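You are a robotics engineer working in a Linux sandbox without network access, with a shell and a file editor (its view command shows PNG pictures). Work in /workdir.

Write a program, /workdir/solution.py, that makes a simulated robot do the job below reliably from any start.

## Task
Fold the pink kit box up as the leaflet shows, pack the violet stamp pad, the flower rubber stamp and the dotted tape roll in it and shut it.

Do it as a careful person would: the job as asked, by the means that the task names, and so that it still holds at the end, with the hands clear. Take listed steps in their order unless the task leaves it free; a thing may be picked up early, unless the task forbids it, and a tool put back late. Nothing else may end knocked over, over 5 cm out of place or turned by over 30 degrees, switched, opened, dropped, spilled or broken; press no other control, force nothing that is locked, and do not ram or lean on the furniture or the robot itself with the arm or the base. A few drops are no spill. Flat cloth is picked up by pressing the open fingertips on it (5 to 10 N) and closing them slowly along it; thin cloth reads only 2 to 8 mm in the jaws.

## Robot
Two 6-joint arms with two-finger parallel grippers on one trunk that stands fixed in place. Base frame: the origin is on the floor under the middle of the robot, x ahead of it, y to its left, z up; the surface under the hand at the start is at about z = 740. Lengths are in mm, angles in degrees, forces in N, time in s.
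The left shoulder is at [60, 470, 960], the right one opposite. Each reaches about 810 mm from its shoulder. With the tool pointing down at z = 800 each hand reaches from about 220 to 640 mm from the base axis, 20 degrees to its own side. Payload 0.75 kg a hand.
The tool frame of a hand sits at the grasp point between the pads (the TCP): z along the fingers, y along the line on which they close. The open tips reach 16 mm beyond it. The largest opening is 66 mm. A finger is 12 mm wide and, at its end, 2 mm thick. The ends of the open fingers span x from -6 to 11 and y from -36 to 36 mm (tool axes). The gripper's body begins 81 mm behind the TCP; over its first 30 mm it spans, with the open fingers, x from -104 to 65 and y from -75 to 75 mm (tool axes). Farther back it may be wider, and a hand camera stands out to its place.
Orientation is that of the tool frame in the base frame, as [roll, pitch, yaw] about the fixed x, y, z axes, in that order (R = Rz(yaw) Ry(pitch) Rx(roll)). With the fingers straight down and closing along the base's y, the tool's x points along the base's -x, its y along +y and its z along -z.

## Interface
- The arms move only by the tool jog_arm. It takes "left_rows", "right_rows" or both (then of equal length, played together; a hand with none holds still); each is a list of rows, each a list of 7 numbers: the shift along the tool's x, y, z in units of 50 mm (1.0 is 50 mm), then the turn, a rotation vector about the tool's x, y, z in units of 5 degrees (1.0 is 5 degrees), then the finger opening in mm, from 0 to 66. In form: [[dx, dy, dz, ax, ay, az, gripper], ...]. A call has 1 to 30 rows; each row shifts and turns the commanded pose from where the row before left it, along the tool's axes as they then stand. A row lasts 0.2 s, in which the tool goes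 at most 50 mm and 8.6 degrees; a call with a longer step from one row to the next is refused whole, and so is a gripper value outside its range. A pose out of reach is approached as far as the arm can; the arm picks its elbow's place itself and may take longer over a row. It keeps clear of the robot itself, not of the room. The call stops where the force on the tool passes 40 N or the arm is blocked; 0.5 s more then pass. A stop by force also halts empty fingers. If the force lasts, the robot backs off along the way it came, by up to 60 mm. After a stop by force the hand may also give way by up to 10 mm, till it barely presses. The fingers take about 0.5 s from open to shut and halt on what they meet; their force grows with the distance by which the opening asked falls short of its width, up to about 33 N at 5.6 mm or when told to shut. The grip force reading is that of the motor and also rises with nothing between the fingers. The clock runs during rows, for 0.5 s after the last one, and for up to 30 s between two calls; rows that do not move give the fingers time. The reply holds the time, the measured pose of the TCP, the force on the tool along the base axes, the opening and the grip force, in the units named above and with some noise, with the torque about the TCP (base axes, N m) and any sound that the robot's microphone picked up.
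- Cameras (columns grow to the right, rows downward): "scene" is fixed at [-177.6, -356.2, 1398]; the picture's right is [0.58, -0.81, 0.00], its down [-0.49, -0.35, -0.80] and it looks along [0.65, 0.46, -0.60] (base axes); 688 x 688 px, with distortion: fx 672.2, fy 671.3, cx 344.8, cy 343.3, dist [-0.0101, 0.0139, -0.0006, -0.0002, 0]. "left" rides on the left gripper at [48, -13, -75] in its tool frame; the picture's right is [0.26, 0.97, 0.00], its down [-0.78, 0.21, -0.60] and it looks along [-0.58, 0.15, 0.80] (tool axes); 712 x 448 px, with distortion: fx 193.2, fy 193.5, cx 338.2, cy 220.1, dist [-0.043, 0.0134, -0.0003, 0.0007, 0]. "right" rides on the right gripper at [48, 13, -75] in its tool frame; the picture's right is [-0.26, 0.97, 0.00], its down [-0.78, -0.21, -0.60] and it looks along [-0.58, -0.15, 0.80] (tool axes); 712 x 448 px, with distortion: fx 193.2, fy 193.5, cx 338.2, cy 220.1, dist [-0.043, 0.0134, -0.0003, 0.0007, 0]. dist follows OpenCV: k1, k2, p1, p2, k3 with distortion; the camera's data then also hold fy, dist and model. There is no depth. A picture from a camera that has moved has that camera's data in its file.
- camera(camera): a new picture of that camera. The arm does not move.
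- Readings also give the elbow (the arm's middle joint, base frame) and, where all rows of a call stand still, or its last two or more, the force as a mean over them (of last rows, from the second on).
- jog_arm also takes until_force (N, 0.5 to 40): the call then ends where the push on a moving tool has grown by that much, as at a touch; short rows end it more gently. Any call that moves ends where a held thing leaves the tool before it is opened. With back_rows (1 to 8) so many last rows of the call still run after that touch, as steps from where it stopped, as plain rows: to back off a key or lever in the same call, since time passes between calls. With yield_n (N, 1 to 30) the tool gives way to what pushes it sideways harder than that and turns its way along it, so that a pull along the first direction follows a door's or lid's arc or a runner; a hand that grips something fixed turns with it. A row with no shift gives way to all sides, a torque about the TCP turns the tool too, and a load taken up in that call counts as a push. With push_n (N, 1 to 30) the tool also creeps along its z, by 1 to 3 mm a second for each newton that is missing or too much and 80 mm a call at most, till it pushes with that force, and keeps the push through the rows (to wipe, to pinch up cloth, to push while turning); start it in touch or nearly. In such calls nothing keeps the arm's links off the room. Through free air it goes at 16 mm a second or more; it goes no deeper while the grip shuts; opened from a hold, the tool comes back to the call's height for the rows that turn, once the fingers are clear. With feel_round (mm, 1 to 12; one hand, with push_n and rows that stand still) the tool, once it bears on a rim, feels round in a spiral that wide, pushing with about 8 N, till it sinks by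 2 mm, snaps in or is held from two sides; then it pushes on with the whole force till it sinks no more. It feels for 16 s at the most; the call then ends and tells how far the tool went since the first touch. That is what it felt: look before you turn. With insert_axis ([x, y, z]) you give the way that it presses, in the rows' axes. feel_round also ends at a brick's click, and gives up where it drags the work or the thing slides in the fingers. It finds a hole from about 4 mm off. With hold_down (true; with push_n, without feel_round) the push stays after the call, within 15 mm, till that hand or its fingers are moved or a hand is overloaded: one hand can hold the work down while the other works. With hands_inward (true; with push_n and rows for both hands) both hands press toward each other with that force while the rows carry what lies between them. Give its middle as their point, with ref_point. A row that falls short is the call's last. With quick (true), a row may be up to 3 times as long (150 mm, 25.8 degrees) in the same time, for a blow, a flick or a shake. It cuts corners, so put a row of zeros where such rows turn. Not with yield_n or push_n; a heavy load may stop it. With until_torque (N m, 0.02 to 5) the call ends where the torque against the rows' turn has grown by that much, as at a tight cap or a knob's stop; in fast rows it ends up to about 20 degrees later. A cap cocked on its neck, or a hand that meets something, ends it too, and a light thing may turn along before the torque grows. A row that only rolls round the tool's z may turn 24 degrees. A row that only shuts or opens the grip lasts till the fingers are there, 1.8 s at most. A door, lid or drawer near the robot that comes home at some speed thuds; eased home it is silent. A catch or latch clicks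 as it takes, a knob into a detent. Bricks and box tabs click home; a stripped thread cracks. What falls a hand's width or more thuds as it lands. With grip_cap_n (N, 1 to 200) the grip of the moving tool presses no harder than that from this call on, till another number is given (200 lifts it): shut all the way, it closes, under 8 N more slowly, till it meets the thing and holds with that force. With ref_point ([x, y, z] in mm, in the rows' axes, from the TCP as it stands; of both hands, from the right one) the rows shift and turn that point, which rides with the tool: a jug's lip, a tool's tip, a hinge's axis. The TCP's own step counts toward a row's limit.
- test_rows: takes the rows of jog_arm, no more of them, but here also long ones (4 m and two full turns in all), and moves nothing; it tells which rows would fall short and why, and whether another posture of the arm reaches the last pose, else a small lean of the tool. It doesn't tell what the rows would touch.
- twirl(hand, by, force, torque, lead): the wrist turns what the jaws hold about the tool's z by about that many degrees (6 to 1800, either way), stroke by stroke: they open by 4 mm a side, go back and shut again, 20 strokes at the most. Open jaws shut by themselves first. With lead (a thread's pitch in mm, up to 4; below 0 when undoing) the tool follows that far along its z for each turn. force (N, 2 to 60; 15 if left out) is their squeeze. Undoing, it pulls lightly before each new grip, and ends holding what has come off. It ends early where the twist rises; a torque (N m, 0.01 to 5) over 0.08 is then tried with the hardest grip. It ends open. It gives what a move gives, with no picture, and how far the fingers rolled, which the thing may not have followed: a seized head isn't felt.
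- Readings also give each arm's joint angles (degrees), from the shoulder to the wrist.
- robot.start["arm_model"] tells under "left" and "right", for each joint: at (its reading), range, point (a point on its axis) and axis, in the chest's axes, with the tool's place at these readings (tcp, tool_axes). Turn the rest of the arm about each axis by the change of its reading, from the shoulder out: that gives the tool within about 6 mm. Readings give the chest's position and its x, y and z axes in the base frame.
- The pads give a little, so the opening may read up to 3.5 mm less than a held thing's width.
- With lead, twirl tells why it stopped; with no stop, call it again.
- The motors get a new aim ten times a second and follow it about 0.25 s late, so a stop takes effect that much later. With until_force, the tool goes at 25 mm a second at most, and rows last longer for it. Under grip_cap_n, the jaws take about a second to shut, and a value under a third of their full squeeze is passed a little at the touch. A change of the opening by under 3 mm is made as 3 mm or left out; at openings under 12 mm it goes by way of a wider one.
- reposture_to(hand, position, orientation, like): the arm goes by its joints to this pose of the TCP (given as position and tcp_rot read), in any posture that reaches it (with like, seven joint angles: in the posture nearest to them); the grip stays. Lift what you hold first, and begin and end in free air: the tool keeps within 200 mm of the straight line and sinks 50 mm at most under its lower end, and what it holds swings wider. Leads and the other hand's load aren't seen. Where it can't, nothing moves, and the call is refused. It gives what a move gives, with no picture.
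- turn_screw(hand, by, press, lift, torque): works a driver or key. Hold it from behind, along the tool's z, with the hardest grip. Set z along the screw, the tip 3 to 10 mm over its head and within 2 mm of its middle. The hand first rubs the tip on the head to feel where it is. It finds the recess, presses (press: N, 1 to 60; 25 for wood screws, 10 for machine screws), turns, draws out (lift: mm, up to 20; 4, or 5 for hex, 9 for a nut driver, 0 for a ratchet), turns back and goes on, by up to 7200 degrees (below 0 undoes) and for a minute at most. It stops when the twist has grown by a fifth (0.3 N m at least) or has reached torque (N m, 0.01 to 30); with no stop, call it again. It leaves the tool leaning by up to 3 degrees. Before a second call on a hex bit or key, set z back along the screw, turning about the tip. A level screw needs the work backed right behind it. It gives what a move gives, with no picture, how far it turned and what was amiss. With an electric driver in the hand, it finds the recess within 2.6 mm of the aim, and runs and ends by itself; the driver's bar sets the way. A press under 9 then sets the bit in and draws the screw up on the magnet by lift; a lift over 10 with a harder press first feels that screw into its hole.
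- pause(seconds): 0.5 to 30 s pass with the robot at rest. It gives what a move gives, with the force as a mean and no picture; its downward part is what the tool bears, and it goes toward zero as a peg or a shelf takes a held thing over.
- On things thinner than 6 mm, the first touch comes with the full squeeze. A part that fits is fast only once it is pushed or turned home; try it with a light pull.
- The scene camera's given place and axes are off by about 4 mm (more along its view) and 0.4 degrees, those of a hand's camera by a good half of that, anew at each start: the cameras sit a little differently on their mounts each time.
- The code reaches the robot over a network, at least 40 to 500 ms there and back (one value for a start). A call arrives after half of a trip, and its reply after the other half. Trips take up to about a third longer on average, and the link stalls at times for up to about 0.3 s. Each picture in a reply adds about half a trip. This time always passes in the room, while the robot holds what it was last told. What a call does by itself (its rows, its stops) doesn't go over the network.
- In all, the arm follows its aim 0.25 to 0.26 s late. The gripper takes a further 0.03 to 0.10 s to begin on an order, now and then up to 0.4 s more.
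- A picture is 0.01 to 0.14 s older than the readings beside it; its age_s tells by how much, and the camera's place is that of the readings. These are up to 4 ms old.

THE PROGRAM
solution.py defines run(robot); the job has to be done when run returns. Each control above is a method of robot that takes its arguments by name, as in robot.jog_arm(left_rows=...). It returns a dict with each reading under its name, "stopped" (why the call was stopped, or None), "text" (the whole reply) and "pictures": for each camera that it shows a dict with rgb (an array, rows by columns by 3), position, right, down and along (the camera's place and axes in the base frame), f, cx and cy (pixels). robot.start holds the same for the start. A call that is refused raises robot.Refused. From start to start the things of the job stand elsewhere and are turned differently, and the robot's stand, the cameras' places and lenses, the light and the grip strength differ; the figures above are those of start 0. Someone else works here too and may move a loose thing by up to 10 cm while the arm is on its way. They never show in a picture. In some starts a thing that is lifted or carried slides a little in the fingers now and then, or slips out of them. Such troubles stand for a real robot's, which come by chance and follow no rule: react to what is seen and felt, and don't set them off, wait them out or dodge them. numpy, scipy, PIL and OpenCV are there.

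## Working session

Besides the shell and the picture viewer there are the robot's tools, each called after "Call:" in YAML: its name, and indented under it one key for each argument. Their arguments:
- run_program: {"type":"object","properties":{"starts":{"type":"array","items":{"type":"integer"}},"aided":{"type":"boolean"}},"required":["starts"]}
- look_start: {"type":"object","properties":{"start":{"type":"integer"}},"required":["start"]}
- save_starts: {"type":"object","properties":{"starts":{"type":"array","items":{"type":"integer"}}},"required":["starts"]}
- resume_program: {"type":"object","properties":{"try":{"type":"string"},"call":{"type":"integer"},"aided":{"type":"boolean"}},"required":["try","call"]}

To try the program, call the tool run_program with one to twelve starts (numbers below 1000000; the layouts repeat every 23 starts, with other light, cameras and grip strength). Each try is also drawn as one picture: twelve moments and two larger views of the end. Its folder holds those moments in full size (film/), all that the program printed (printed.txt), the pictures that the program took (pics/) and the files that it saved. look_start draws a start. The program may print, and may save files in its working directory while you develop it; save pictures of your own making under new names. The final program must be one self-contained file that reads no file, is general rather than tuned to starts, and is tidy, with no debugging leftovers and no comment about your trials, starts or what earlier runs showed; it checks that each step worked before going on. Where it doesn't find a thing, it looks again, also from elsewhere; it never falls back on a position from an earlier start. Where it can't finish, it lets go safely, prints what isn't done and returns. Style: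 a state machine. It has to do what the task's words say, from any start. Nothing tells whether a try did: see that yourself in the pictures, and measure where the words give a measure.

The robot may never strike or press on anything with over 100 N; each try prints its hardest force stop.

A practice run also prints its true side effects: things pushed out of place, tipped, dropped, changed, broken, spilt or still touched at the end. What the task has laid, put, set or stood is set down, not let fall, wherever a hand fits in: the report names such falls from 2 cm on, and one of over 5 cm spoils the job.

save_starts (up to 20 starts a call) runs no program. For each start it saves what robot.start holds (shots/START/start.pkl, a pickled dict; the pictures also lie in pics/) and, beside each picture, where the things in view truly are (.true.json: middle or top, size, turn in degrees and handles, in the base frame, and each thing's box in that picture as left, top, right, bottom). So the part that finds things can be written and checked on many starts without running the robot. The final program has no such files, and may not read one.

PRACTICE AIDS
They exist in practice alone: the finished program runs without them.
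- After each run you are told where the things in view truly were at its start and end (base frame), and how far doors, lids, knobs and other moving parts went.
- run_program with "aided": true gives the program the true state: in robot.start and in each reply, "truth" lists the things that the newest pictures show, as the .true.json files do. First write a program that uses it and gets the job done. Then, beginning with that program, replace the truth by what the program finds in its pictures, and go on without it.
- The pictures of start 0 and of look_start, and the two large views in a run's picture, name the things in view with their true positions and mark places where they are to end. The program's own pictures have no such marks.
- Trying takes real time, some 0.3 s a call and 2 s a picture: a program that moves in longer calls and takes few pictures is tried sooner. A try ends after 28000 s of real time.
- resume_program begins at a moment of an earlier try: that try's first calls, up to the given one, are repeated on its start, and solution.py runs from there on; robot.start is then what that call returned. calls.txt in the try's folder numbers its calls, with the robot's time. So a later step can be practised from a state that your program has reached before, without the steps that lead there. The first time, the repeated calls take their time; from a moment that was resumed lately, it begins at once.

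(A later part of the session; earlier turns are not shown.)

Call:
run_program:
  starts: [8,9,10,11,12,14,15,16,27,28]
  aided: true

```text
start 8: the program ran to its end; ended at 1860 s after 718 calls; force stops 0; side effects: none; picture: runs/055_start8/film.png
truly, at the start (base frame, mm): pink kit box middle [391.0, 147.0, 741.0], turned -25.0 degrees; violet stamp pad middle [390.0, -135.0, 748.0], turned -143.0 degrees; pink kit box inside top [392.0, 148.0, 743.0], turned -25.0 degrees; flower rubber stamp middle [498.0, -318.0, 749.0], turned -27.0 degrees; dotted tape roll middle [562.0, -237.0, 749.0], turned 20.0 degrees; pink kit box left side middle [286.0, 197.0, 741.0], turned to 0.0 degrees (shut 90.0, open 0.0); pink kit box front wall middle [350.0, 60.0, 741.0], turned to -0.0 degrees (shut 90.0, open 0.0); pink kit box left front ear middle [244.0, 108.0, 741.0], turned to -0.0 degrees (shut 90.0, open 0.0); pink kit box wall top middle [338.0, 35.0, 741.0], turned to -0.0 degrees (shut 90.0, open 0.0); pink kit box back wall middle [432.0, 234.0, 741.0], turned to -0.0 degrees (shut 90.0, open 0.0); pink kit box left back ear middle [327.0, 283.0, 741.0], turned to 0.0 degrees (shut 90.0, open 0.0); pink kit box inner wall middle [326.0, 10.0, 741.0], turned to 0.0 degrees (shut 90.0, open 0.0); pink kit box right side middle [496.0, 97.0, 741.0], turned to 0.0 degrees (shut 90.0, open 0.0); pink kit box right front ear middle [454.0, 9.0, 741.0], turned to -0.0 degrees (shut 90.0, open 0.0); pink kit box right back ear middle [537.0, 183.0, 741.0], turned to 0.0 degrees (shut 90.0, open 0.0); pink kit box lid middle [472.0, 316.0, 741.0], turned to 0.0 degrees (shut 90.0, open 0.0)
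truly, at the end (base frame, mm): pink kit box middle [403.0, -69.0, 741.0], turned -3.0 degrees; violet stamp pad middle [598.0, -344.0, 748.0], turned -179.0 degrees; pink kit box inside top [403.0, -67.0, 743.0], turned -3.0 degrees; flower rubber stamp middle [498.0, -318.0, 749.0], turned -27.0 degrees; dotted tape roll middle [562.0, -237.0, 749.0], turned 20.0 degrees; red swatch pad middle [295.0, 580.0, 752.0], turned -90.0 degrees; pink kit box lid flap middle [411.0, 119.0, 887.0], turned to 80.5 degrees (shut 90.0, open 0.0); spine bar middle [351.0, 580.0, 751.0], turned -90.0 degrees; purple swatch pad middle [419.0, 580.0, 752.0], turned -90.0 degrees; slatted paper rest middle [410.0, 580.0, 744.0], turned -90.0 degrees; pink kit box left lid wing middle [322.0, 77.0, 839.0], turned to 88.7 degrees (shut 90.0, open 0.0); pink kit box wall top middle [400.0, -138.0, 791.0], turned to 81.0 degrees (shut 90.0, open 0.0); pink kit box left front ear middle [338.0, -135.0, 765.0], turned to 89.6 degrees (shut 90.0, open 0.0); pink kit box front wall middle [399.0, -141.0, 766.0], turned to 89.5 degrees (shut 90.0, open 0.0); pink kit box inner wall middle [400.0, -134.0, 767.0], turned to 98.0 degrees (shut 90.0, open 0.0); pink kit box lid middle [410.0, 84.0, 824.0], turned to 0.6 degrees (shut 90.0, open 0.0)
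truly, parts that move: pink kit box left side turns from 90 (shut) to 0 (open) degrees: 0 at the start, 0 to 137.8 on the way, 91.3 at the end; pink kit box front wall turns from 90 (shut) to 0 (open) degrees: -0 at the start, -0.1 to 90.5 on the way, 89.5 at the end; pink kit box left front ear turns from 90 (shut) to 0 (open) degrees: -0 at the start, -6.7 to 146 on the way, 89.6 at the end; pink kit box wall top turns from 90 (shut) to 0 (open) degrees: -0 at the start, -0.1 to 98.4 on the way, 81 at the end; pink kit box back wall turns from 90 (shut) to 0 (open) degrees: -0 at the start, -0.7 to 89.9 on the way, 44.9 at the end; pink kit box left back ear turns from 90 (shut) to 0 (open) degrees: 0 at the start, -6.6 to 146.7 on the way, 88 at the end; pink kit box inner wall turns from 90 (shut) to 0 (open) degrees: 0 at the start, 0 to 108.4 on the way, 98 at the end; pink kit box right side turns from 90 (shut) to 0 (open) degrees: 0 at the start, 0 to 134.5 on the way, 88.7 at the end
Not done: pack the items, shut the lid

start 9: the program ran to its end; ended at 2161 s after 873 calls; force stops 0; side effects: none; picture: runs/055_start9/film.png
truly, at the start (base frame, mm): pink kit box middle [363.0, 126.0, 741.0], turned -37.0 degrees; violet stamp pad middle [406.0, -178.0, 748.0], turned 25.0 degrees; pink kit box inside top [364.0, 127.0, 743.0], turned -37.0 degrees; flower rubber stamp middle [509.0, -75.0, 749.0], turned 58.0 degrees; dotted tape roll middle [316.0, -140.0, 749.0], turned -28.0 degrees; pink kit box front wall middle [305.0, 49.0, 741.0], turned to -0.0 degrees (shut 90.0, open 0.0); pink kit box wall top middle [289.0, 27.0, 741.0], turned to -0.0 degrees (shut 90.0, open 0.0); pink kit box left side middle [270.0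, 196.0, 741.0], turned to 0.0 degrees (shut 90.0, open 0.0); pink kit box inner wall middle [272.0, 5.0, 741.0], turned to -0.0 degrees (shut 90.0, open 0.0); pink kit box left front ear middle [212.0, 118.0, 741.0], turned to -0.0 degrees (shut 90.0, open 0.0); pink kit box back wall middle [421.0, 203.0, 741.0], turned to -0.0 degrees (shut 90.0, open 0.0); pink kit box right side middle [456.0, 56.0, 741.0], turned to 0.0 degrees (shut 90.0, open 0.0); pink kit box right front ear middle [398.0, -22.0, 741.0], turned to -0.0 degrees (shut 90.0, open 0.0); pink kit box left back ear middle [328.0, 272.0, 741.0], turned to 0.0 degrees (shut 90.0, open 0.0); pink kit box right back ear middle [513.0, 133.0, 741.0], turned to 0.0 degrees (shut 90.0, open 0.0); pink kit box lid middle [476.0, 276.0, 741.0], turned to -0.0 degrees (shut 90.0, open 0.0)
truly, at the end (base frame, mm): pink kit box middle [393.0, -101.0, 741.0], turned 1.0 degrees; violet stamp pad middle [394.0, -99.0, 751.0], turned 91.0 degrees; pink kit box inside top [393.0, -99.0, 743.0], turned 1.0 degrees; flower rubber stamp middle [336.0, -101.0, 752.0], turned 0.0 degrees; dotted tape roll middle [624.0, -337.0, 749.0], turned -73.0 degrees; pink kit box wall top middle [394.0, -170.0, 791.0], turned to 80.1 degrees (shut 90.0, open 0.0); red swatch pad middle [245.0, 630.0, 752.0], turned -90.0 degrees; spine bar middle [301.0, 630.0, 751.0], turned -90.0 degrees; pink kit box front wall middle [394.0, -173.0, 766.0], turned to 89.5 degrees (shut 90.0, open 0.0); purple swatch pad middle [369.0, 630.0, 752.0], turned -90.0 degrees; pink kit box lid flap middle [390.0, 92.0, 884.0], turned to 76.8 degrees (shut 90.0, open 0.0); pink kit box inner wall middle [394.0, -166.0, 768.0], turned to 98.9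 degrees (shut 90.0, open 0.0); slatted paper rest middle [360.0, 630.0, 744.0], turned -90.0 degrees; spacing quad middle [193.0, -629.0, 749.0], turned -90.0 degrees; pink kit box right front ear middle [457.0, -169.0, 767.0], turned to 89.6 degrees (shut 90.0, open 0.0); orange swatch pad middle [447.0, 630.0, 752.0], turned -90.0 degrees
truly, parts that move: pink kit box front wall turns from 90 (shut) to 0 (open) degrees: -0 at the start, -0.1 to 90.5 on the way, 89.5 at the end; pink kit box wall top turns from 90 (shut) to 0 (open) degrees: -0 at the start, -0.1 to 97.9 on the way, 80.1 at the end; pink kit box left side turns from 90 (shut) to 0 (open) degrees: 0 at the start, 0 to 136.9 on the way, 89.3 at the end; pink kit box inner wall turns from 90 (shut) to 0 (open) degrees: -0 at the start, -0 to 108.4 on the way, 98.9 at the end; pink kit box left front ear turns from 90 (shut) to 0 (open) degrees: -0 at the start, -4.9 to 146.6 on the way, 89.6 at the end; pink kit box back wall turns from 90 (shut) to 0 (open) degrees: -0 at the start, -0.7 to 89.3 on the way, 43.2 at the end; pink kit box right side turns from 90 (shut) to 0 (open) degrees: 0 at the start, 0 to 134.7 on the way, 88.7 at the end; pink kit box right front ear turns from 90 (shut) to 0 (open) degrees: -0 at the start, -1.4 to 128.7 on the way, 89.6 at the end
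Not done: pack the items, shut the lid

start 10: the program ran to its end; ended at 1887 s after 720 calls; force stops 0; side effects: none; picture: runs/055_start10/film.png
truly, at the start (base frame, mm): pink kit box middle [441.0, 52.0, 741.0], turned 14.0 degrees; violet stamp pad middle [361.0, -235.0, 748.0], turned -129.0 degrees; pink kit box inside top [440.0, 54.0, 743.0], turned 14.0 degrees; flower rubber stamp middle [267.0, -116.0, 749.0], turned 64.0 degrees; dotted tape roll middle [534.0, -255.0, 749.0], turned -63.0 degrees; pink kit box left side middle [328.0, 24.0, 741.0], turned to 0.0 degrees (shut 90.0, open 0.0); pink kit box left back ear middle [305.0, 117.0, 741.0], turned to 0.0 degrees (shut 90.0, open 0.0); pink kit box left front ear middle [352.0, -70.0, 741.0], turned to -0.0 degrees (shut 90.0, open 0.0); pink kit box back wall middle [417.0, 146.0, 741.0], turned to -0.0 degrees (shut 90.0, open 0.0); pink kit box front wall middle [464.0, -41.0, 741.0], turned to -0.0 degrees (shut 90.0, open 0.0); pink kit box left lid wing middle [292.0, 211.0, 741.0], turned to 0.0 degrees (shut 90.0, open 0.0); pink kit box wall top middle [471.0, -68.0, 741.0], turned to -0.0 degrees (shut 90.0, open 0.0); pink kit box inner wall middle [478.0, -95.0, 741.0], turned to -0.0 degrees (shut 90.0, open 0.0); pink kit box lid middle [395.0, 234.0, 741.0], turned to -0.0 degrees (shut 90.0, open 0.0); pink kit box right side middle [553.0, 81.0, 741.0], turned to 0.0 degrees (shut 90.0, open 0.0); pink kit box right back ear middle [530.0, 174.0, 741.0], turned to 0.0 degrees (shut 90.0, open 0.0)
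truly, at the end (base frame, mm): pink kit box middle [390.0, -84.0, 741.0], turned -2.0 degrees; violet stamp pad middle [606.0, -330.0, 748.0], turned -180.0 degrees; pink kit box inside top [390.0, -83.0, 743.0], turned -2.0 degrees; flower rubber stamp middle [501.0, -340.0, 749.0], turned 0.0 degrees; dotted tape roll middle [534.0, -255.0, 749.0], turned -63.0 degrees; pink kit box lid flap middle [397.0, 104.0, 887.0], turned to 78.6 degrees (shut 90.0, open 0.0); spacing quad middle [243.0, -629.0, 749.0], turned -90.0 degrees; pink kit box wall top middle [387.0, -153.0, 791.0], turned to 79.9 degrees (shut 90.0, open 0.0); pink kit box left front ear middle [325.0, -151.0, 766.0], turned to 89.6 degrees (shut 90.0, open 0.0); spine bar middle [351.0, 630.0, 751.0], turned -90.0 degrees; poster letter h middle [165.0, -629.0, 752.0], turned -90.0 degrees; pink kit box front wall middle [387.0, -156.0, 766.0], turned to 89.5 degrees (shut 90.0, open 0.0); pink kit box inner wall middle [388.0, -149.0, 768.0], turned to 99.1 degrees (shut 90.0, open 0.0); pink kit box left lid wing middle [308.0, 61.0, 838.0], turned to 89.3 degrees (shut 90.0, open 0.0); purple swatch pad middle [419.0, 630.0, 752.0], turned -90.0 degrees; slatted paper rest middle [410.0, 630.0, 744.0], turned -90.0 degrees
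truly, parts that move: pink kit box left side turns from 90 (shut) to 0 (open) degrees: 0 at the start, 0 to 135.1 on the way, 89.7 at the end; pink kit box left back ear turns from 90 (shut) to 0 (open) degrees: 0 at the start, -1.5 to 147.3 on the way, 88.1 at the end; pink kit box left front ear turns from 90 (shut) to 0 (open) degrees: -0 at the start, -2.8 to 146.8 on the way, 89.6 at the end; pink kit box back wall turns from 90 (shut) to 0 (open) degrees: -0 at the start, -0.8 to 89.7 on the way, 44.6 at the end; pink kit box front wall turns from 90 (shut) to 0 (open) degrees: -0 at the start, -0.1 to 90.6 on the way, 89.5 at the end; pink kit box left lid wing turns from 90 (shut) to 0 (open) degrees: 0 at the start, 0 to 152.9 on the way, 89.3 at the end; pink kit box wall top turns from 90 (shut) to 0 (open) degrees: -0 at the start, -0.1 to 97.4 on the way, 79.9 at the end; pink kit box inner wall turns from 90 (shut) to 0 (open) degrees: -0 at the start, -0 to 108.5 on the way, 99.1 at the end
Not done: pack the items, shut the lid

start 11: the program ran to its end; ended at 1096 s after 464 calls; force stops 0; side effects: none; picture: runs/055_start11/film.png
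truly, at the start (base frame, mm): pink kit box middle [479.0, 168.0, 741.0], turned -19.0 degrees; violet stamp pad middle [498.0, -130.0, 748.0], turned -95.0 degrees; pink kit box inside top [480.0, 170.0, 743.0], turned -19.0 degrees; flower rubber stamp middle [318.0, -84.0, 749.0], turned -134.0 degrees; dotted tape roll middle [600.0, -32.0, 749.0], turned 99.0 degrees; pink kit box left side middle [369.0, 205.0, 741.0], turned to 0.0 degrees (shut 90.0, open 0.0); pink kit box left back ear middle [400.0, 296.0, 741.0], turned to 0.0 degrees (shut 90.0, open 0.0); pink kit box left front ear middle [338.0, 113.0, 741.0], turned to -0.0 degrees (shut 90.0, open 0.0); pink kit box inner wall middle [431.0, 25.0, 741.0], turned to 0.0 degrees (shut 90.0, open 0.0); pink kit box back wall middle [510.0, 259.0, 741.0], turned to -0.0 degrees (shut 90.0, open 0.0); pink kit box left lid wing middle [440.0, 382.0, 741.0], turned to 0.0 degrees (shut 90.0, open 0.0); pink kit box wall top middle [439.0, 50.0, 741.0], turned to -0.0 degrees (shut 90.0, open 0.0); pink kit box front wall middle [448.0, 77.0, 741.0], turned to -0.0 degrees (shut 90.0, open 0.0); pink kit box lid middle [539.0, 346.0, 741.0], turned to 0.0 degrees (shut 90.0, open 0.0); pink kit box right front ear middle [558.0, 39.0, 741.0], turned to -0.0 degrees (shut 90.0, open 0.0); pink kit box right side middle [589.0, 131.0, 741.0], turned to 0.0 degrees (shut 90.0, open 0.0)
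truly, at the end (base frame, mm): pink kit box middle [407.0, -61.0, 742.0], turned -4.0 degrees; violet stamp pad middle [532.0, -314.0, 748.0], turned 179.0 degrees; pink kit box inside top [407.0, -59.0, 743.0], turned -4.0 degrees; flower rubber stamp middle [549.0, -223.0, 749.0], turned 134.0 degrees; dotted tape roll middle [600.0, -32.0, 749.0], turned 99.0 degrees; red swatch pad middle [345.0, 580.0, 752.0], turned -90.0 degrees; spacing quad middle [293.0, -679.0, 749.0], turned -90.0 degrees; poster letter h middle [215.0, -679.0, 752.0], turned -90.0 degrees; spine bar middle [401.0, 580.0, 751.0], turned -90.0 degrees; pink kit box lid flap middle [425.0, 212.0, 742.0], turned to 0.0 degrees (shut 90.0, open 0.0); purple swatch pad middle [469.0, 580.0, 752.0], turned -90.0 degrees; slatted paper rest middle [460.0, 580.0, 744.0], turned -90.0 degrees; pink kit box left front ear middle [340.0, -125.0, 765.0], turned to 89.6 degrees (shut 90.0, open 0.0); pink kit box wall top middle [402.0, -129.0, 791.0], turned to 82.0 degrees (shut 90.0, open 0.0); pink kit box left lid wing middle [314.0, 136.0, 742.0], turned to 1.4 degrees (shut 90.0, open 0.0); pink kit box front wall middle [402.0, -132.0, 766.0], turned to 89.5 degrees (shut 90.0, open 0.0)
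truly, parts that move: pink kit box left side turns from 90 (shut) to 0 (open) degrees: 0 at the start, 0 to 138.3 on the way, 91.3 at the end; pink kit box left back ear turns from 90 (shut) to 0 (open) degrees: 0 at the start, -7.8 to 146.4 on the way, 87.2 at the end; pink kit box left front ear turns from 90 (shut) to 0 (open) degrees: -0 at the start, -7.8 to 146.5 on the way, 89.6 at the end; pink kit box inner wall turns from 90 (shut) to 0 (open) degrees: 0 at the start, -0.8 to 108.5 on the way, 97.1 at the end; pink kit box back wall turns from 90 (shut) to 0 (open) degrees: -0 at the start, -0.7 to 1.1 on the way, -0 at the end; pink kit box left lid wing turns from 90 (shut) to 0 (open) degrees: 0 at the start, 0 to 1.5 on the way, 1.4 at the end; pink kit box wall top turns from 90 (shut) to 0 (open) degrees: -0 at the start, -0.1 to 98.3 on the way, 82 at the end; pink kit box front wall turns from 90 (shut) to 0 (open) degrees: -0 at the start, -0.1 to 90.6 on the way, 89.5 at the end
Not done: fold the front, fold the left wing, fold the right wing, fold the flap, raise the back wall, pack the items, shut the lid

start 12: the program ran to its end; ended at 1965 s after 733 calls; force stops 0; side effects: none; picture: runs/055_start12/film.png
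truly, at the start (base frame, mm): pink kit box middle [485.0, 144.0, 741.0], turned 18.0 degrees; violet stamp pad middle [501.0, -151.0, 748.0], turned 145.0 degrees; pink kit box inside top [484.0, 146.0, 743.0], turned 18.0 degrees; flower rubber stamp middle [326.0, -60.0, 749.0], turned -150.0 degrees; dotted tape roll middle [603.0, -151.0, 749.0], turned 173.0 degrees; pink kit box left side middle [374.0, 108.0, 741.0], turned to 0.0 degrees (shut 90.0, open 0.0); pink kit box left back ear middle [345.0, 199.0, 741.0], turned to 0.0 degrees (shut 90.0, open 0.0); pink kit box left front ear middle [404.0, 16.0, 741.0], turned to -0.0 degrees (shut 90.0, open 0.0); pink kit box back wall middle [455.0, 236.0, 741.0], turned to -0.0 degrees (shut 90.0, open 0.0); pink kit box left lid wing middle [326.0, 293.0, 741.0], turned to 0.0 degrees (shut 90.0, open 0.0); pink kit box front wall middle [514.0, 52.0, 741.0], turned to -0.0 degrees (shut 90.0, open 0.0); pink kit box wall top middle [523.0, 26.0, 741.0], turned to -0.0 degrees (shut 90.0, open 0.0); pink kit box lid middle [427.0, 322.0, 741.0], turned to -0.0 degrees (shut 90.0, open 0.0); pink kit box inner wall middle [531.0, 0.0, 741.0], turned to -0.0 degrees (shut 90.0, open 0.0); pink kit box right side middle [595.0, 180.0, 741.0], turned to 0.0 degrees (shut 90.0, open 0.0); pink kit box right back ear middle [565.0, 271.0, 741.0], turned to 0.0 degrees (shut 90.0, open 0.0)
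truly, at the end (base frame, mm): pink kit box middle [386.0, -108.0, 741.0], turned 0.0 degrees; violet stamp pad middle [388.0, -104.0, 751.0], turned 90.0 degrees; pink kit box inside top [386.0, -106.0, 743.0], turned 0.0 degrees; flower rubber stamp middle [657.0, -296.0, 749.0], turned 91.0 degrees; dotted tape roll middle [603.0, -151.0, 749.0], turned 173.0 degrees; spacing quad middle [293.0, -579.0, 749.0], turned -90.0 degrees; poster letter h middle [215.0, -579.0, 752.0], turned -90.0 degrees; pink kit box wall top middle [385.0, -176.0, 791.0], turned to 81.1 degrees (shut 90.0, open 0.0); pink kit box front wall middle [385.0, -180.0, 766.0], turned to 89.5 degrees (shut 90.0, open 0.0); pink kit box inner wall middle [385.0, -172.0, 767.0], turned to 98.0 degrees (shut 90.0, open 0.0); pink kit box lid flap middle [387.0, 81.0, 887.0], turned to 78.4 degrees (shut 90.0, open 0.0); poster letter n middle [371.0, -645.0, 752.0], turned -90.0 degrees; pink kit box left side middle [294.0, -107.0, 766.0], turned to 89.7 degrees (shut 90.0, open 0.0); red swatch pad middle [345.0, 680.0, 752.0], turned -90.0 degrees; pink kit box left lid wing middle [300.0, 35.0, 838.0], turned to 89.8 degrees (shut 90.0, open 0.0); spine bar middle [401.0, 680.0, 751.0], turned -90.0 degrees
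truly, parts that move: pink kit box left side turns from 90 (shut) to 0 (open) degrees: 0 at the start, 0 to 137.7 on the way, 89.7 at the end; pink kit box left back ear turns from 90 (shut) to 0 (open) degrees: 0 at the start, -6.6 to 146.6 on the way, 87.7 at the end; pink kit box left front ear turns from 90 (shut) to 0 (open) degrees: -0 at the start, -6.6 to 146.7 on the way, 89.6 at the end; pink kit box back wall turns from 90 (shut) to 0 (open) degrees: -0 at the start, -0.7 to 90.1 on the way, 44.7 at the end; pink kit box left lid wing turns from 90 (shut) to 0 (open) degrees: 0 at the start, 0 to 156.3 on the way, 89.8 at the end; pink kit box front wall turns from 90 (shut) to 0 (open) degrees: -0 at the start, -0.1 to 90.6 on the way, 89.5 at the end; pink kit box wall top turns from 90 (shut) to 0 (open) degrees: -0 at the start, -0 to 98.7 on the way, 81.1 at the end; pink kit box lid turns from 90 (shut) to 0 (open) degrees: -0 at the start, -0.6 to 10.2 on the way, 0.5 at the end
Not done: pack the items, shut the lid

start 14: the program ran to its end; ended at 1843 s after 708 calls; force stops 0; side effects: none; picture: runs/055_start14/film.png
truly, at the start (base frame, mm): pink kit box middle [384.0, 52.0, 741.0], turned 2.0 degrees; violet stamp pad middle [471.0, -300.0, 748.0], turned -111.0 degrees; pink kit box inside top [384.0, 54.0, 743.0], turned 2.0 degrees; flower rubber stamp middle [364.0, -185.0, 749.0], turned 26.0 degrees; dotted tape roll middle [495.0, -175.0, 749.0], turned -4.0 degrees; pink kit box left side middle [268.0, 48.0, 741.0], turned to 0.0 degrees (shut 90.0, open 0.0); pink kit box left back ear middle [265.0, 144.0, 741.0], turned to 0.0 degrees (shut 90.0, open 0.0); pink kit box back wall middle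 [381.0, 148.0, 741.0], turned to -0.0 degrees (shut 90.0, open 0.0); pink kit box inner wall middle [390.0, -99.0, 741.0], turned to -0.0 degrees (shut 90.0, open 0.0); pink kit box left front ear middle [272.0, -49.0, 741.0], turned to -0.0 degrees (shut 90.0, open 0.0); pink kit box wall top middle [389.0, -72.0, 741.0], turned to -0.0 degrees (shut 90.0, open 0.0); pink kit box left lid wing middle [272.0, 239.0, 741.0], turned to 0.0 degrees (shut 90.0, open 0.0); pink kit box front wall middle [388.0, -44.0, 741.0], turned to -0.0 degrees (shut 90.0, open 0.0); pink kit box lid middle [378.0, 239.0, 741.0], turned to -0.0 degrees (shut 90.0, open 0.0); pink kit box right side middle [500.0, 56.0, 741.0], turned to 0.0 degrees (shut 90.0, open 0.0); pink kit box right back ear middle [497.0, 152.0, 741.0], turned to 0.0 degrees (shut 90.0, open 0.0)
truly, at the end (base frame, mm): pink kit box middle [399.0, -75.0, 741.0], turned -2.0 degrees; violet stamp pad middle [612.0, -326.0, 748.0], turned -180.0 degrees; pink kit box inside top [399.0, -73.0, 743.0], turned -2.0 degrees; flower rubber stamp middle [572.0, -225.0, 749.0], turned -90.0 degrees; dotted tape roll middle [527.0, -401.0, 749.0], turned -4.0 degrees; red swatch pad middle [295.0, 580.0, 752.0], turned -90.0 degrees; spine bar middle [351.0, 580.0, 751.0], turned -90.0 degrees; pink kit box lid flap middle [405.0, 114.0, 889.0], turned to 74.0 degrees (shut 90.0, open 0.0); purple swatch pad middle [419.0, 580.0, 752.0], turned -90.0 degrees; slatted paper rest middle [410.0, 580.0, 744.0], turned -90.0 degrees; pink kit box wall top middle [397.0, -144.0, 791.0], turned to 80.4 degrees (shut 90.0, open 0.0); pink kit box left front ear middle [335.0, -141.0, 766.0], turned to 89.6 degrees (shut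 90.0, open 0.0); pink kit box front wall middle [397.0, -147.0, 766.0], turned to 89.5 degrees (shut 90.0, open 0.0); pink kit box inner wall middle [397.0, -140.0, 768.0], turned to 98.6 degrees (shut 90.0, open 0.0); orange swatch pad middle [497.0, 580.0, 752.0], turned -90.0 degrees; pink kit box left lid wing middle [316.0, 69.0, 839.0], turned to 88.8 degrees (shut 90.0, open 0.0)
truly, parts that move: pink kit box left side turns from 90 (shut) to 0 (open) degrees: 0 at the start, 0 to 135.9 on the way, 89.8 at the end; pink kit box left back ear turns from 90 (shut) to 0 (open) degrees: 0 at the start, -2.8 to 147.1 on the way, 88 at the end; pink kit box back wall turns from 90 (shut) to 0 (open) degrees: -0 at the start, -0.7 to 90.5 on the way, 45.1 at the end; pink kit box inner wall turns from 90 (shut) to 0 (open) degrees: -0 at the start, -0 to 109 on the way, 98.6 at the end; pink kit box left front ear turns from 90 (shut) to 0 (open) degrees: -0 at the start, -2.9 to 146.5 on the way, 89.6 at the end; pink kit box wall top turns from 90 (shut) to 0 (open) degrees: -0 at the start, -0.1 to 97.4 on the way, 80.4 at the end; pink kit box left lid wing turns from 90 (shut) to 0 (open) degrees: 0 at the start, 0 to 151.5 on the way, 88.8 at the end; pink kit box front wall turns from 90 (shut) to 0 (open) degrees: -0 at the start, -0.1 to 90.6 on the way, 89.5 at the end
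Not done: pack the items, shut the lid

start 15: the program ran to its end; ended at 1175 s after 478 calls; force stops 2, the hardest at 40 N; side effects: none; picture: runs/055_start15/film.png
truly, at the start (base frame, mm): pink kit box middle [465.0, 154.0, 741.0], turned 1.0 degrees; violet stamp pad middle [375.0, -139.0, 748.0], turned -142.0 degrees; pink kit box inside top [465.0, 155.0, 743.0], turned 1.0 degrees; flower rubber stamp middle [532.0, -223.0, 749.0], turned -42.0 degrees; dotted tape roll middle [605.0, -101.0, 749.0], turned -45.0 degrees; pink kit box left side middle [349.0, 152.0, 741.0], turned to 0.0 degrees (shut 90.0, open 0.0); pink kit box left back ear middle [347.0, 247.0, 741.0], turned to 0.0 degrees (shut 90.0, open 0.0); pink kit box left front ear middle [350.0, 54.0, 741.0], turned to -0.0 degrees (shut 90.0, open 0.0); pink kit box back wall middle [463.0, 250.0, 741.0], turned to -0.0 degrees (shut 90.0, open 0.0); pink kit box front wall middle [466.0, 58.0, 741.0], turned to -0.0 degrees (shut 90.0, open 0.0); pink kit box wall top middle [467.0, 30.0, 741.0], turned to -0.0 degrees (shut 90.0, open 0.0); pink kit box left lid wing middle [356.0, 342.0, 741.0], turned to 0.0 degrees (shut 90.0, open 0.0); pink kit box inner wall middle [467.0, 2.0, 741.0], turned to -0.0 degrees (shut 90.0, open 0.0); pink kit box lid middle [461.0, 341.0, 741.0], turned to -0.0 degrees (shut 90.0, open 0.0); pink kit box right side middle [581.0, 156.0, 741.0], turned to 0.0 degrees (shut 90.0, open 0.0); pink kit box right back ear middle [579.0, 251.0, 741.0], turned to 0.0 degrees (shut 90.0, open 0.0)
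truly, at the end (base frame, mm): pink kit box middle [391.0, -61.0, 742.0], turned -5.0 degrees; violet stamp pad middle [505.0, -327.0, 748.0], turned -179.0 degrees; pink kit box inside top [391.0, -60.0, 743.0], turned -5.0 degrees; flower rubber stamp middle [532.0, -223.0, 749.0], turned -42.0 degrees; dotted tape roll middle [605.0, -101.0, 749.0], turned -45.0 degrees; pink kit box inner wall middle [384.0, -154.0, 809.0], turned to 6.3 degrees (shut 90.0, open 0.0); poster letter h middle [265.0, -629.0, 752.0], turned -90.0 degrees; pink kit box wall top middle [383.0, -162.0, 783.0], turned to 51.2 degrees (shut 90.0, open 0.0); pink kit box lid flap middle [413.0, 211.0, 741.0], turned to 0.0 degrees (shut 90.0, open 0.0); spacing quad middle [343.0, -629.0, 749.0], turned -90.0 degrees; red swatch pad middle [395.0, 630.0, 752.0], turned -90.0 degrees; pink kit box left front ear middle [319.0, -125.0, 770.0], turned to 87.4 degrees (shut 90.0, open 0.0); pink kit box left lid wing middle [301.0, 137.0, 742.0], turned to 0.0 degrees (shut 90.0, open 0.0); pink kit box front wall middle [384.0, -148.0, 761.0], turned to 51.7 degrees (shut 90.0, open 0.0); spine bar middle [451.0, 630.0, 751.0], turned -90.0 degrees; pink kit box right front ear middle [454.0, -141.0, 772.0], turned to 77.7 degrees (shut 90.0, open 0.0)
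truly, parts that move: pink kit box left side turns from 90 (shut) to 0 (open) degrees: 0 at the start, 0 to 136.2 on the way, 81.5 at the end; pink kit box left back ear turns from 90 (shut) to 0 (open) degrees: 0 at the start, -3.4 to 146.2 on the way, 87 at the end; pink kit box left front ear turns from 90 (shut) to 0 (open) degrees: -0 at the start, -3.4 to 146.2 on the way, 87.4 at the end; pink kit box back wall turns from 90 (shut) to 0 (open) degrees: -0 at the start, -0.8 to 0.7 on the way, 0 at the end; pink kit box front wall turns from 90 (shut) to 0 (open) degrees: -0 at the start, -0.1 to 91.3 on the way, 51.7 at the end; pink kit box wall top turns from 90 (shut) to 0 (open) degrees: -0 at the start, -0 to 98.8 on the way, 51.2 at the end; pink kit box left lid wing turns from 90 (shut) to 0 (open) degrees: 0 at the start, 0 to 0 on the way, 0 at the end; pink kit box inner wall turns from 90 (shut) to 0 (open) degrees: -0 at the start, -0 to 19.2 on the way, 6.3 at the end
Not done: fold the front, fold the left wing, fold the right wing, fold the flap, raise the back wall, pack the items, shut the lid

start 16: the program ran to its end; ended at 2180 s after 861 calls; force stops 0; side effects: none; picture: runs/055_start16/film.png
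truly, at the start (base frame, mm): pink kit box middle [395.0, 46.0, 741.0], turned 10.0 degrees; violet stamp pad middle [396.0, -212.0, 748.0], turned 149.0 degrees; pink kit box inside top [394.0, 48.0, 743.0], turned 10.0 degrees; flower rubber stamp middle [362.0, -319.0, 749.0], turned 25.0 degrees; dotted tape roll middle [560.0, -146.0, 749.0], turned -110.0 degrees; pink kit box left side middle [280.0, 25.0, 741.0], turned to -0.0 degrees (shut 90.0, open 0.0); pink kit box left back ear middle [263.0, 119.0, 741.0], turned to 0.0 degrees (shut 90.0, open 0.0); pink kit box left front ear middle [298.0, -71.0, 741.0], turned to -0.0 degrees (shut 90.0, open 0.0); pink kit box back wall middle [377.0, 141.0, 741.0], turned to -0.0 degrees (shut 90.0, open 0.0); pink kit box inner wall middle [422.0, -103.0, 741.0], turned to -0.0 degrees (shut 90.0, open 0.0); pink kit box front wall middle [412.0, -49.0, 741.0], turned to -0.0 degrees (shut 90.0, open 0.0); pink kit box left lid wing middle [257.0, 214.0, 741.0], turned to 0.0 degrees (shut 90.0, open 0.0); pink kit box wall top middle [417.0, -76.0, 741.0], turned to -0.0 degrees (shut 90.0, open 0.0); pink kit box lid middle [361.0, 230.0, 741.0], turned to -0.0 degrees (shut 90.0, open 0.0); pink kit box right side middle [509.0, 67.0, 741.0], turned to 0.0 degrees (shut 90.0, open 0.0); pink kit box right back ear middle [491.0, 161.0, 741.0], turned to 0.0 degrees (shut 90.0, open 0.0)
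truly, at the end (base frame, mm): pink kit box middle [393.0, -110.0, 741.0], turned -1.0 degrees; violet stamp pad middle [389.0, -105.0, 751.0], turned 89.0 degrees; pink kit box inside top [393.0, -109.0, 743.0], turned -1.0 degrees; flower rubber stamp middle [342.0, -109.0, 752.0], turned -1.0 degrees; red swatch pad middle [345.0, 530.0, 752.0], turned -90.0 degrees; spine bar middle [401.0, 530.0, 751.0], turned -90.0 degrees; pink kit box wall top middle [392.0, -179.0, 791.0], turned to 80.8 degrees (shut 90.0, open 0.0); pink kit box left front ear middle [329.0, -178.0, 766.0], turned to 89.6 degrees (shut 90.0, open 0.0); purple swatch pad middle [469.0, 530.0, 752.0], turned -90.0 degrees; slatted paper rest middle [460.0, 530.0, 744.0], turned -90.0 degrees; pink kit box front wall middle [392.0, -182.0, 766.0], turned to 89.5 degrees (shut 90.0, open 0.0); pink kit box inner wall middle [392.0, -175.0, 767.0], turned to 98.2 degrees (shut 90.0, open 0.0); pink kit box lid flap middle [392.0, -171.0, 764.0], turned to 84.5 degrees (shut 90.0, open 0.0); pink kit box left side middle [302.0, -109.0, 766.0], turned to 89.7 degrees (shut 90.0, open 0.0); pink kit box left lid wing middle [306.0, -104.0, 769.0], turned to 89.8 degrees (shut 90.0, open 0.0); pink kit box lid middle [393.0, -103.0, 787.0], turned to 95.2 degrees (shut 90.0, open 0.0)
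truly, parts that move: pink kit box left side turns from 90 (shut) to 0 (open) degrees: -0 at the start, -0 to 136.4 on the way, 89.7 at the end; pink kit box left back ear turns from 90 (shut) to 0 (open) degrees: 0 at the start, -4 to 146.7 on the way, 89.4 at the end; pink kit box left front ear turns from 90 (shut) to 0 (open) degrees: -0 at the start, -4 to 146.8 on the way, 89.6 at the end; pink kit box back wall turns from 90 (shut) to 0 (open) degrees: -0 at the start, -0.7 to 90.5 on the way, 87.6 at the end; pink kit box inner wall turns from 90 (shut) to 0 (open) degrees: -0 at the start, -0 to 108.7 on the way, 98.2 at the end; pink kit box front wall turns from 90 (shut) to 0 (open) degrees: -0 at the start, -0.2 to 90.5 on the way, 89.5 at the end; pink kit box left lid wing turns from 90 (shut) to 0 (open) degrees: 0 at the start, 0 to 153.7 on the way, 89.8 at the end; pink kit box wall top turns from 90 (shut) to 0 (open) degrees: -0 at the start, -0.1 to 98.2 on the way, 80.8 at the end
The box is folded, packed and shut.

start 27: the program ran to its end; ended at 2209 s after 821 calls; force stops 0; side effects: none; picture: runs/055_start27/film.png
truly, at the start (base frame, mm): pink kit box middle [392.0, 9.0, 741.0], turned -3.0 degrees; violet stamp pad middle [444.0, -259.0, 748.0], turned 48.0 degrees; pink kit box inside top [392.0, 11.0, 743.0], turned -3.0 degrees; flower rubber stamp middle [455.0, -346.0, 749.0], turned 93.0 degrees; dotted tape roll middle [534.0, -281.0, 749.0], turned 162.0 degrees; pink kit box left side middle [276.0, 14.0, 741.0], turned to 0.0 degrees (shut 90.0, open 0.0); pink kit box left back ear middle [280.0, 110.0, 741.0], turned to 0.0 degrees (shut 90.0, open 0.0); pink kit box left front ear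 middle [272.0, -83.0, 741.0], turned to -0.0 degrees (shut 90.0, open 0.0); pink kit box back wall middle [396.0, 105.0, 741.0], turned to -0.0 degrees (shut 90.0, open 0.0); pink kit box inner wall middle [385.0, -143.0, 741.0], turned to -0.0 degrees (shut 90.0, open 0.0); pink kit box left lid wing middle [295.0, 204.0, 741.0], turned to 0.0 degrees (shut 90.0, open 0.0); pink kit box front wall middle [388.0, -87.0, 741.0], turned to -0.0 degrees (shut 90.0, open 0.0); pink kit box wall top middle [387.0, -115.0, 741.0], turned to -0.0 degrees (shut 90.0, open 0.0); pink kit box lid middle [400.0, 196.0, 741.0], turned to -0.0 degrees (shut 90.0, open 0.0); pink kit box right front ear middle [504.0, -94.0, 741.0], turned to -0.0 degrees (shut 90.0, open 0.0); pink kit box right side middle [508.0, 4.0, 741.0], turned to 0.0 degrees (shut 90.0, open 0.0)
truly, at the end (base frame, mm): pink kit box middle [388.0, -118.0, 741.0], turned -3.0 degrees; violet stamp pad middle [389.0, -113.0, 751.0], turned 87.0 degrees; pink kit box inside top [388.0, -116.0, 743.0], turned -3.0 degrees; dotted tape roll middle [441.0, -118.0, 752.0], turned -80.0 degrees; red swatch pad middle [295.0, 530.0, 752.0], turned -90.0 degrees; spine bar middle [351.0, 530.0, 751.0], turned -90.0 degrees; pink kit box wall top middle [384.0, -186.0, 791.0], turned to 80.1 degrees (shut 90.0, open 0.0); purple swatch pad middle [419.0, 530.0, 752.0], turned -90.0 degrees; slatted paper rest middle [410.0, 530.0, 744.0], turned -90.0 degrees; pink kit box left front ear middle [322.0, -183.0, 766.0], turned to 89.6 degrees (shut 90.0, open 0.0); pink kit box front wall middle [384.0, -189.0, 766.0], turned to 89.5 degrees (shut 90.0, open 0.0); pink kit box inner wall middle [384.0, -182.0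, 768.0], turned to 98.9 degrees (shut 90.0, open 0.0); pink kit box lid flap middle [385.0, -178.0, 767.0], turned to 85.7 degrees (shut 90.0, open 0.0); orange swatch pad middle [497.0, 530.0, 752.0], turned -90.0 degrees; pink kit box left side middle [296.0, -113.0, 766.0], turned to 89.8 degrees (shut 90.0, open 0.0); pink kit box left lid wing middle [301.0, -109.0, 770.0], turned to 89.4 degrees (shut 90.0, open 0.0)
truly, parts that move: pink kit box left side turns from 90 (shut) to 0 (open) degrees: 0 at the start, 0 to 136 on the way, 89.8 at the end; pink kit box left back ear turns from 90 (shut) to 0 (open) degrees: 0 at the start, -3.1 to 146.9 on the way, 89.4 at the end; pink kit box left front ear turns from 90 (shut) to 0 (open) degrees: -0 at the start, -3.1 to 146.7 on the way, 89.6 at the end; pink kit box back wall turns from 90 (shut) to 0 (open) degrees: -0 at the start, -0.8 to 90.5 on the way, 87.6 at the end; pink kit box inner wall turns from 90 (shut) to 0 (open) degrees: -0 at the start, -0.5 to 108.5 on the way, 98.9 at the end; pink kit box left lid wing turns from 90 (shut) to 0 (open) degrees: 0 at the start, 0 to 152.2 on the way, 89.4 at the end; pink kit box front wall turns from 90 (shut) to 0 (open) degrees: -0 at the start, -0.1 to 90.6 on the way, 89.5 at the end; pink kit box wall top turns from 90 (shut) to 0 (open) degrees: -0 at the start, -0.1 to 98.5 on the way, 80.1 at the end
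The box is folded, packed and shut.

start 28: the program ran to its end; ended at 1994 s after 858 calls; force stops 0; side effects: none; picture: runs/055_start28/film.png
truly, at the start (base frame, mm): pink kit box middle [409.0, 91.0, 741.0], turned 4.0 degrees; violet stamp pad middle [439.0, -271.0, 748.0], turned -97.0 degrees; pink kit box inside top [409.0, 93.0, 743.0], turned 4.0 degrees; flower rubber stamp middle [359.0, -169.0, 749.0], turned -69.0 degrees; dotted tape roll middle [459.0, -158.0, 749.0], turned 148.0 degrees; pink kit box left side middle [293.0, 83.0, 741.0], turned to 0.0 degrees (shut 90.0, open 0.0); pink kit box left back ear middle [286.0, 178.0, 741.0], turned to 0.0 degrees (shut 90.0, open 0.0); pink kit box back wall middle [402.0, 187.0, 741.0], turned to -0.0 degrees (shut 90.0, open 0.0); pink kit box left front ear middle [301.0, -14.0, 741.0], turned to -0.0 degrees (shut 90.0, open 0.0); pink kit box front wall middle [416.0, -5.0, 741.0], turned to -0.0 degrees (shut 90.0, open 0.0); pink kit box wall top middle [418.0, -33.0, 741.0], turned to -0.0 degrees (shut 90.0, open 0.0); pink kit box inner wall middle [420.0, -60.0, 741.0], turned to -0.0 degrees (shut 90.0, open 0.0); pink kit box right side middle [525.0, 100.0, 741.0], turned to 0.0 degrees (shut 90.0, open 0.0); pink kit box left lid wing middle [290.0, 273.0, 741.0], turned to 0.0 degrees (shut 90.0, open 0.0); pink kit box lid middle [395.0, 278.0, 741.0], turned to -0.0 degrees (shut 90.0, open 0.0); pink kit box right back ear middle [518.0, 195.0, 741.0], turned to 0.0 degrees (shut 90.0, open 0.0)
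truly, at the end (base frame, mm): pink kit box middle [397.0, -122.0, 741.0], turned -2.0 degrees; violet stamp pad middle [395.0, -121.0, 751.0], turned -92.0 degrees; pink kit box inside top [397.0, -120.0, 743.0], turned -2.0 degrees; flower rubber stamp middle [343.0, -120.0, 752.0], turned 178.0 degrees; dotted tape roll middle [449.0, -121.0, 752.0], turned -93.0 degrees; red swatch pad middle [295.0, 580.0, 752.0], turned -90.0 degrees; spine bar middle [351.0, 580.0, 751.0], turned -90.0 degrees; pink kit box wall top middle [395.0, -190.0, 791.0], turned to 80.5 degrees (shut 90.0, open 0.0); pink kit box left front ear middle [332.0, -188.0, 766.0], turned to 89.6 degrees (shut 90.0, open 0.0); purple swatch pad middle [419.0, 580.0, 752.0], turned -90.0 degrees; pink kit box front wall middle [395.0, -193.0, 766.0], turned to 89.5 degrees (shut 90.0, open 0.0); slatted paper rest middle [410.0, 580.0, 744.0], turned -90.0 degrees; pink kit box inner wall middle [395.0, -186.0, 768.0], turned to 98.5 degrees (shut 90.0, open 0.0); pink kit box lid flap middle [395.0, -182.0, 767.0], turned to 85.8 degrees (shut 90.0, open 0.0); pink kit box left side middle [305.0, -119.0, 766.0], turned to 89.7 degrees (shut 90.0, open 0.0); pink kit box left lid wing middle [310.0, -115.0, 770.0], turned to 89.5 degrees (shut 90.0, open 0.0)
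truly, parts that move: pink kit box left side turns from 90 (shut) to 0 (open) degrees: 0 at the start, 0 to 136.2 on the way, 89.7 at the end; pink kit box left back ear turns from 90 (shut) to 0 (open) degrees: 0 at the start, -3.5 to 147.4 on the way, 89.4 at the end; pink kit box back wall turns from 90 (shut) to 0 (open) degrees: -0 at the start, -0.8 to 90.5 on the way, 87.5 at the end; pink kit box left front ear turns from 90 (shut) to 0 (open) degrees: -0 at the start, -3.5 to 146.4 on the way, 89.6 at the end; pink kit box front wall turns from 90 (shut) to 0 (open) degrees: -0 at the start, -0.1 to 90.5 on the way, 89.5 at the end; pink kit box wall top turns from 90 (shut) to 0 (open) degrees: -0 at the start, -0 to 96.7 on the way, 80.5 at the end; pink kit box inner wall turns from 90 (shut) to 0 (open) degrees: -0 at the start, -0 to 108.4 on the way, 98.5 at the end; pink kit box right side turns from 90 (shut) to 0 (open) degrees: 0 at the start, 0 to 138.3 on the way, 89.7 at the end
The box is folded, packed and shut.
```

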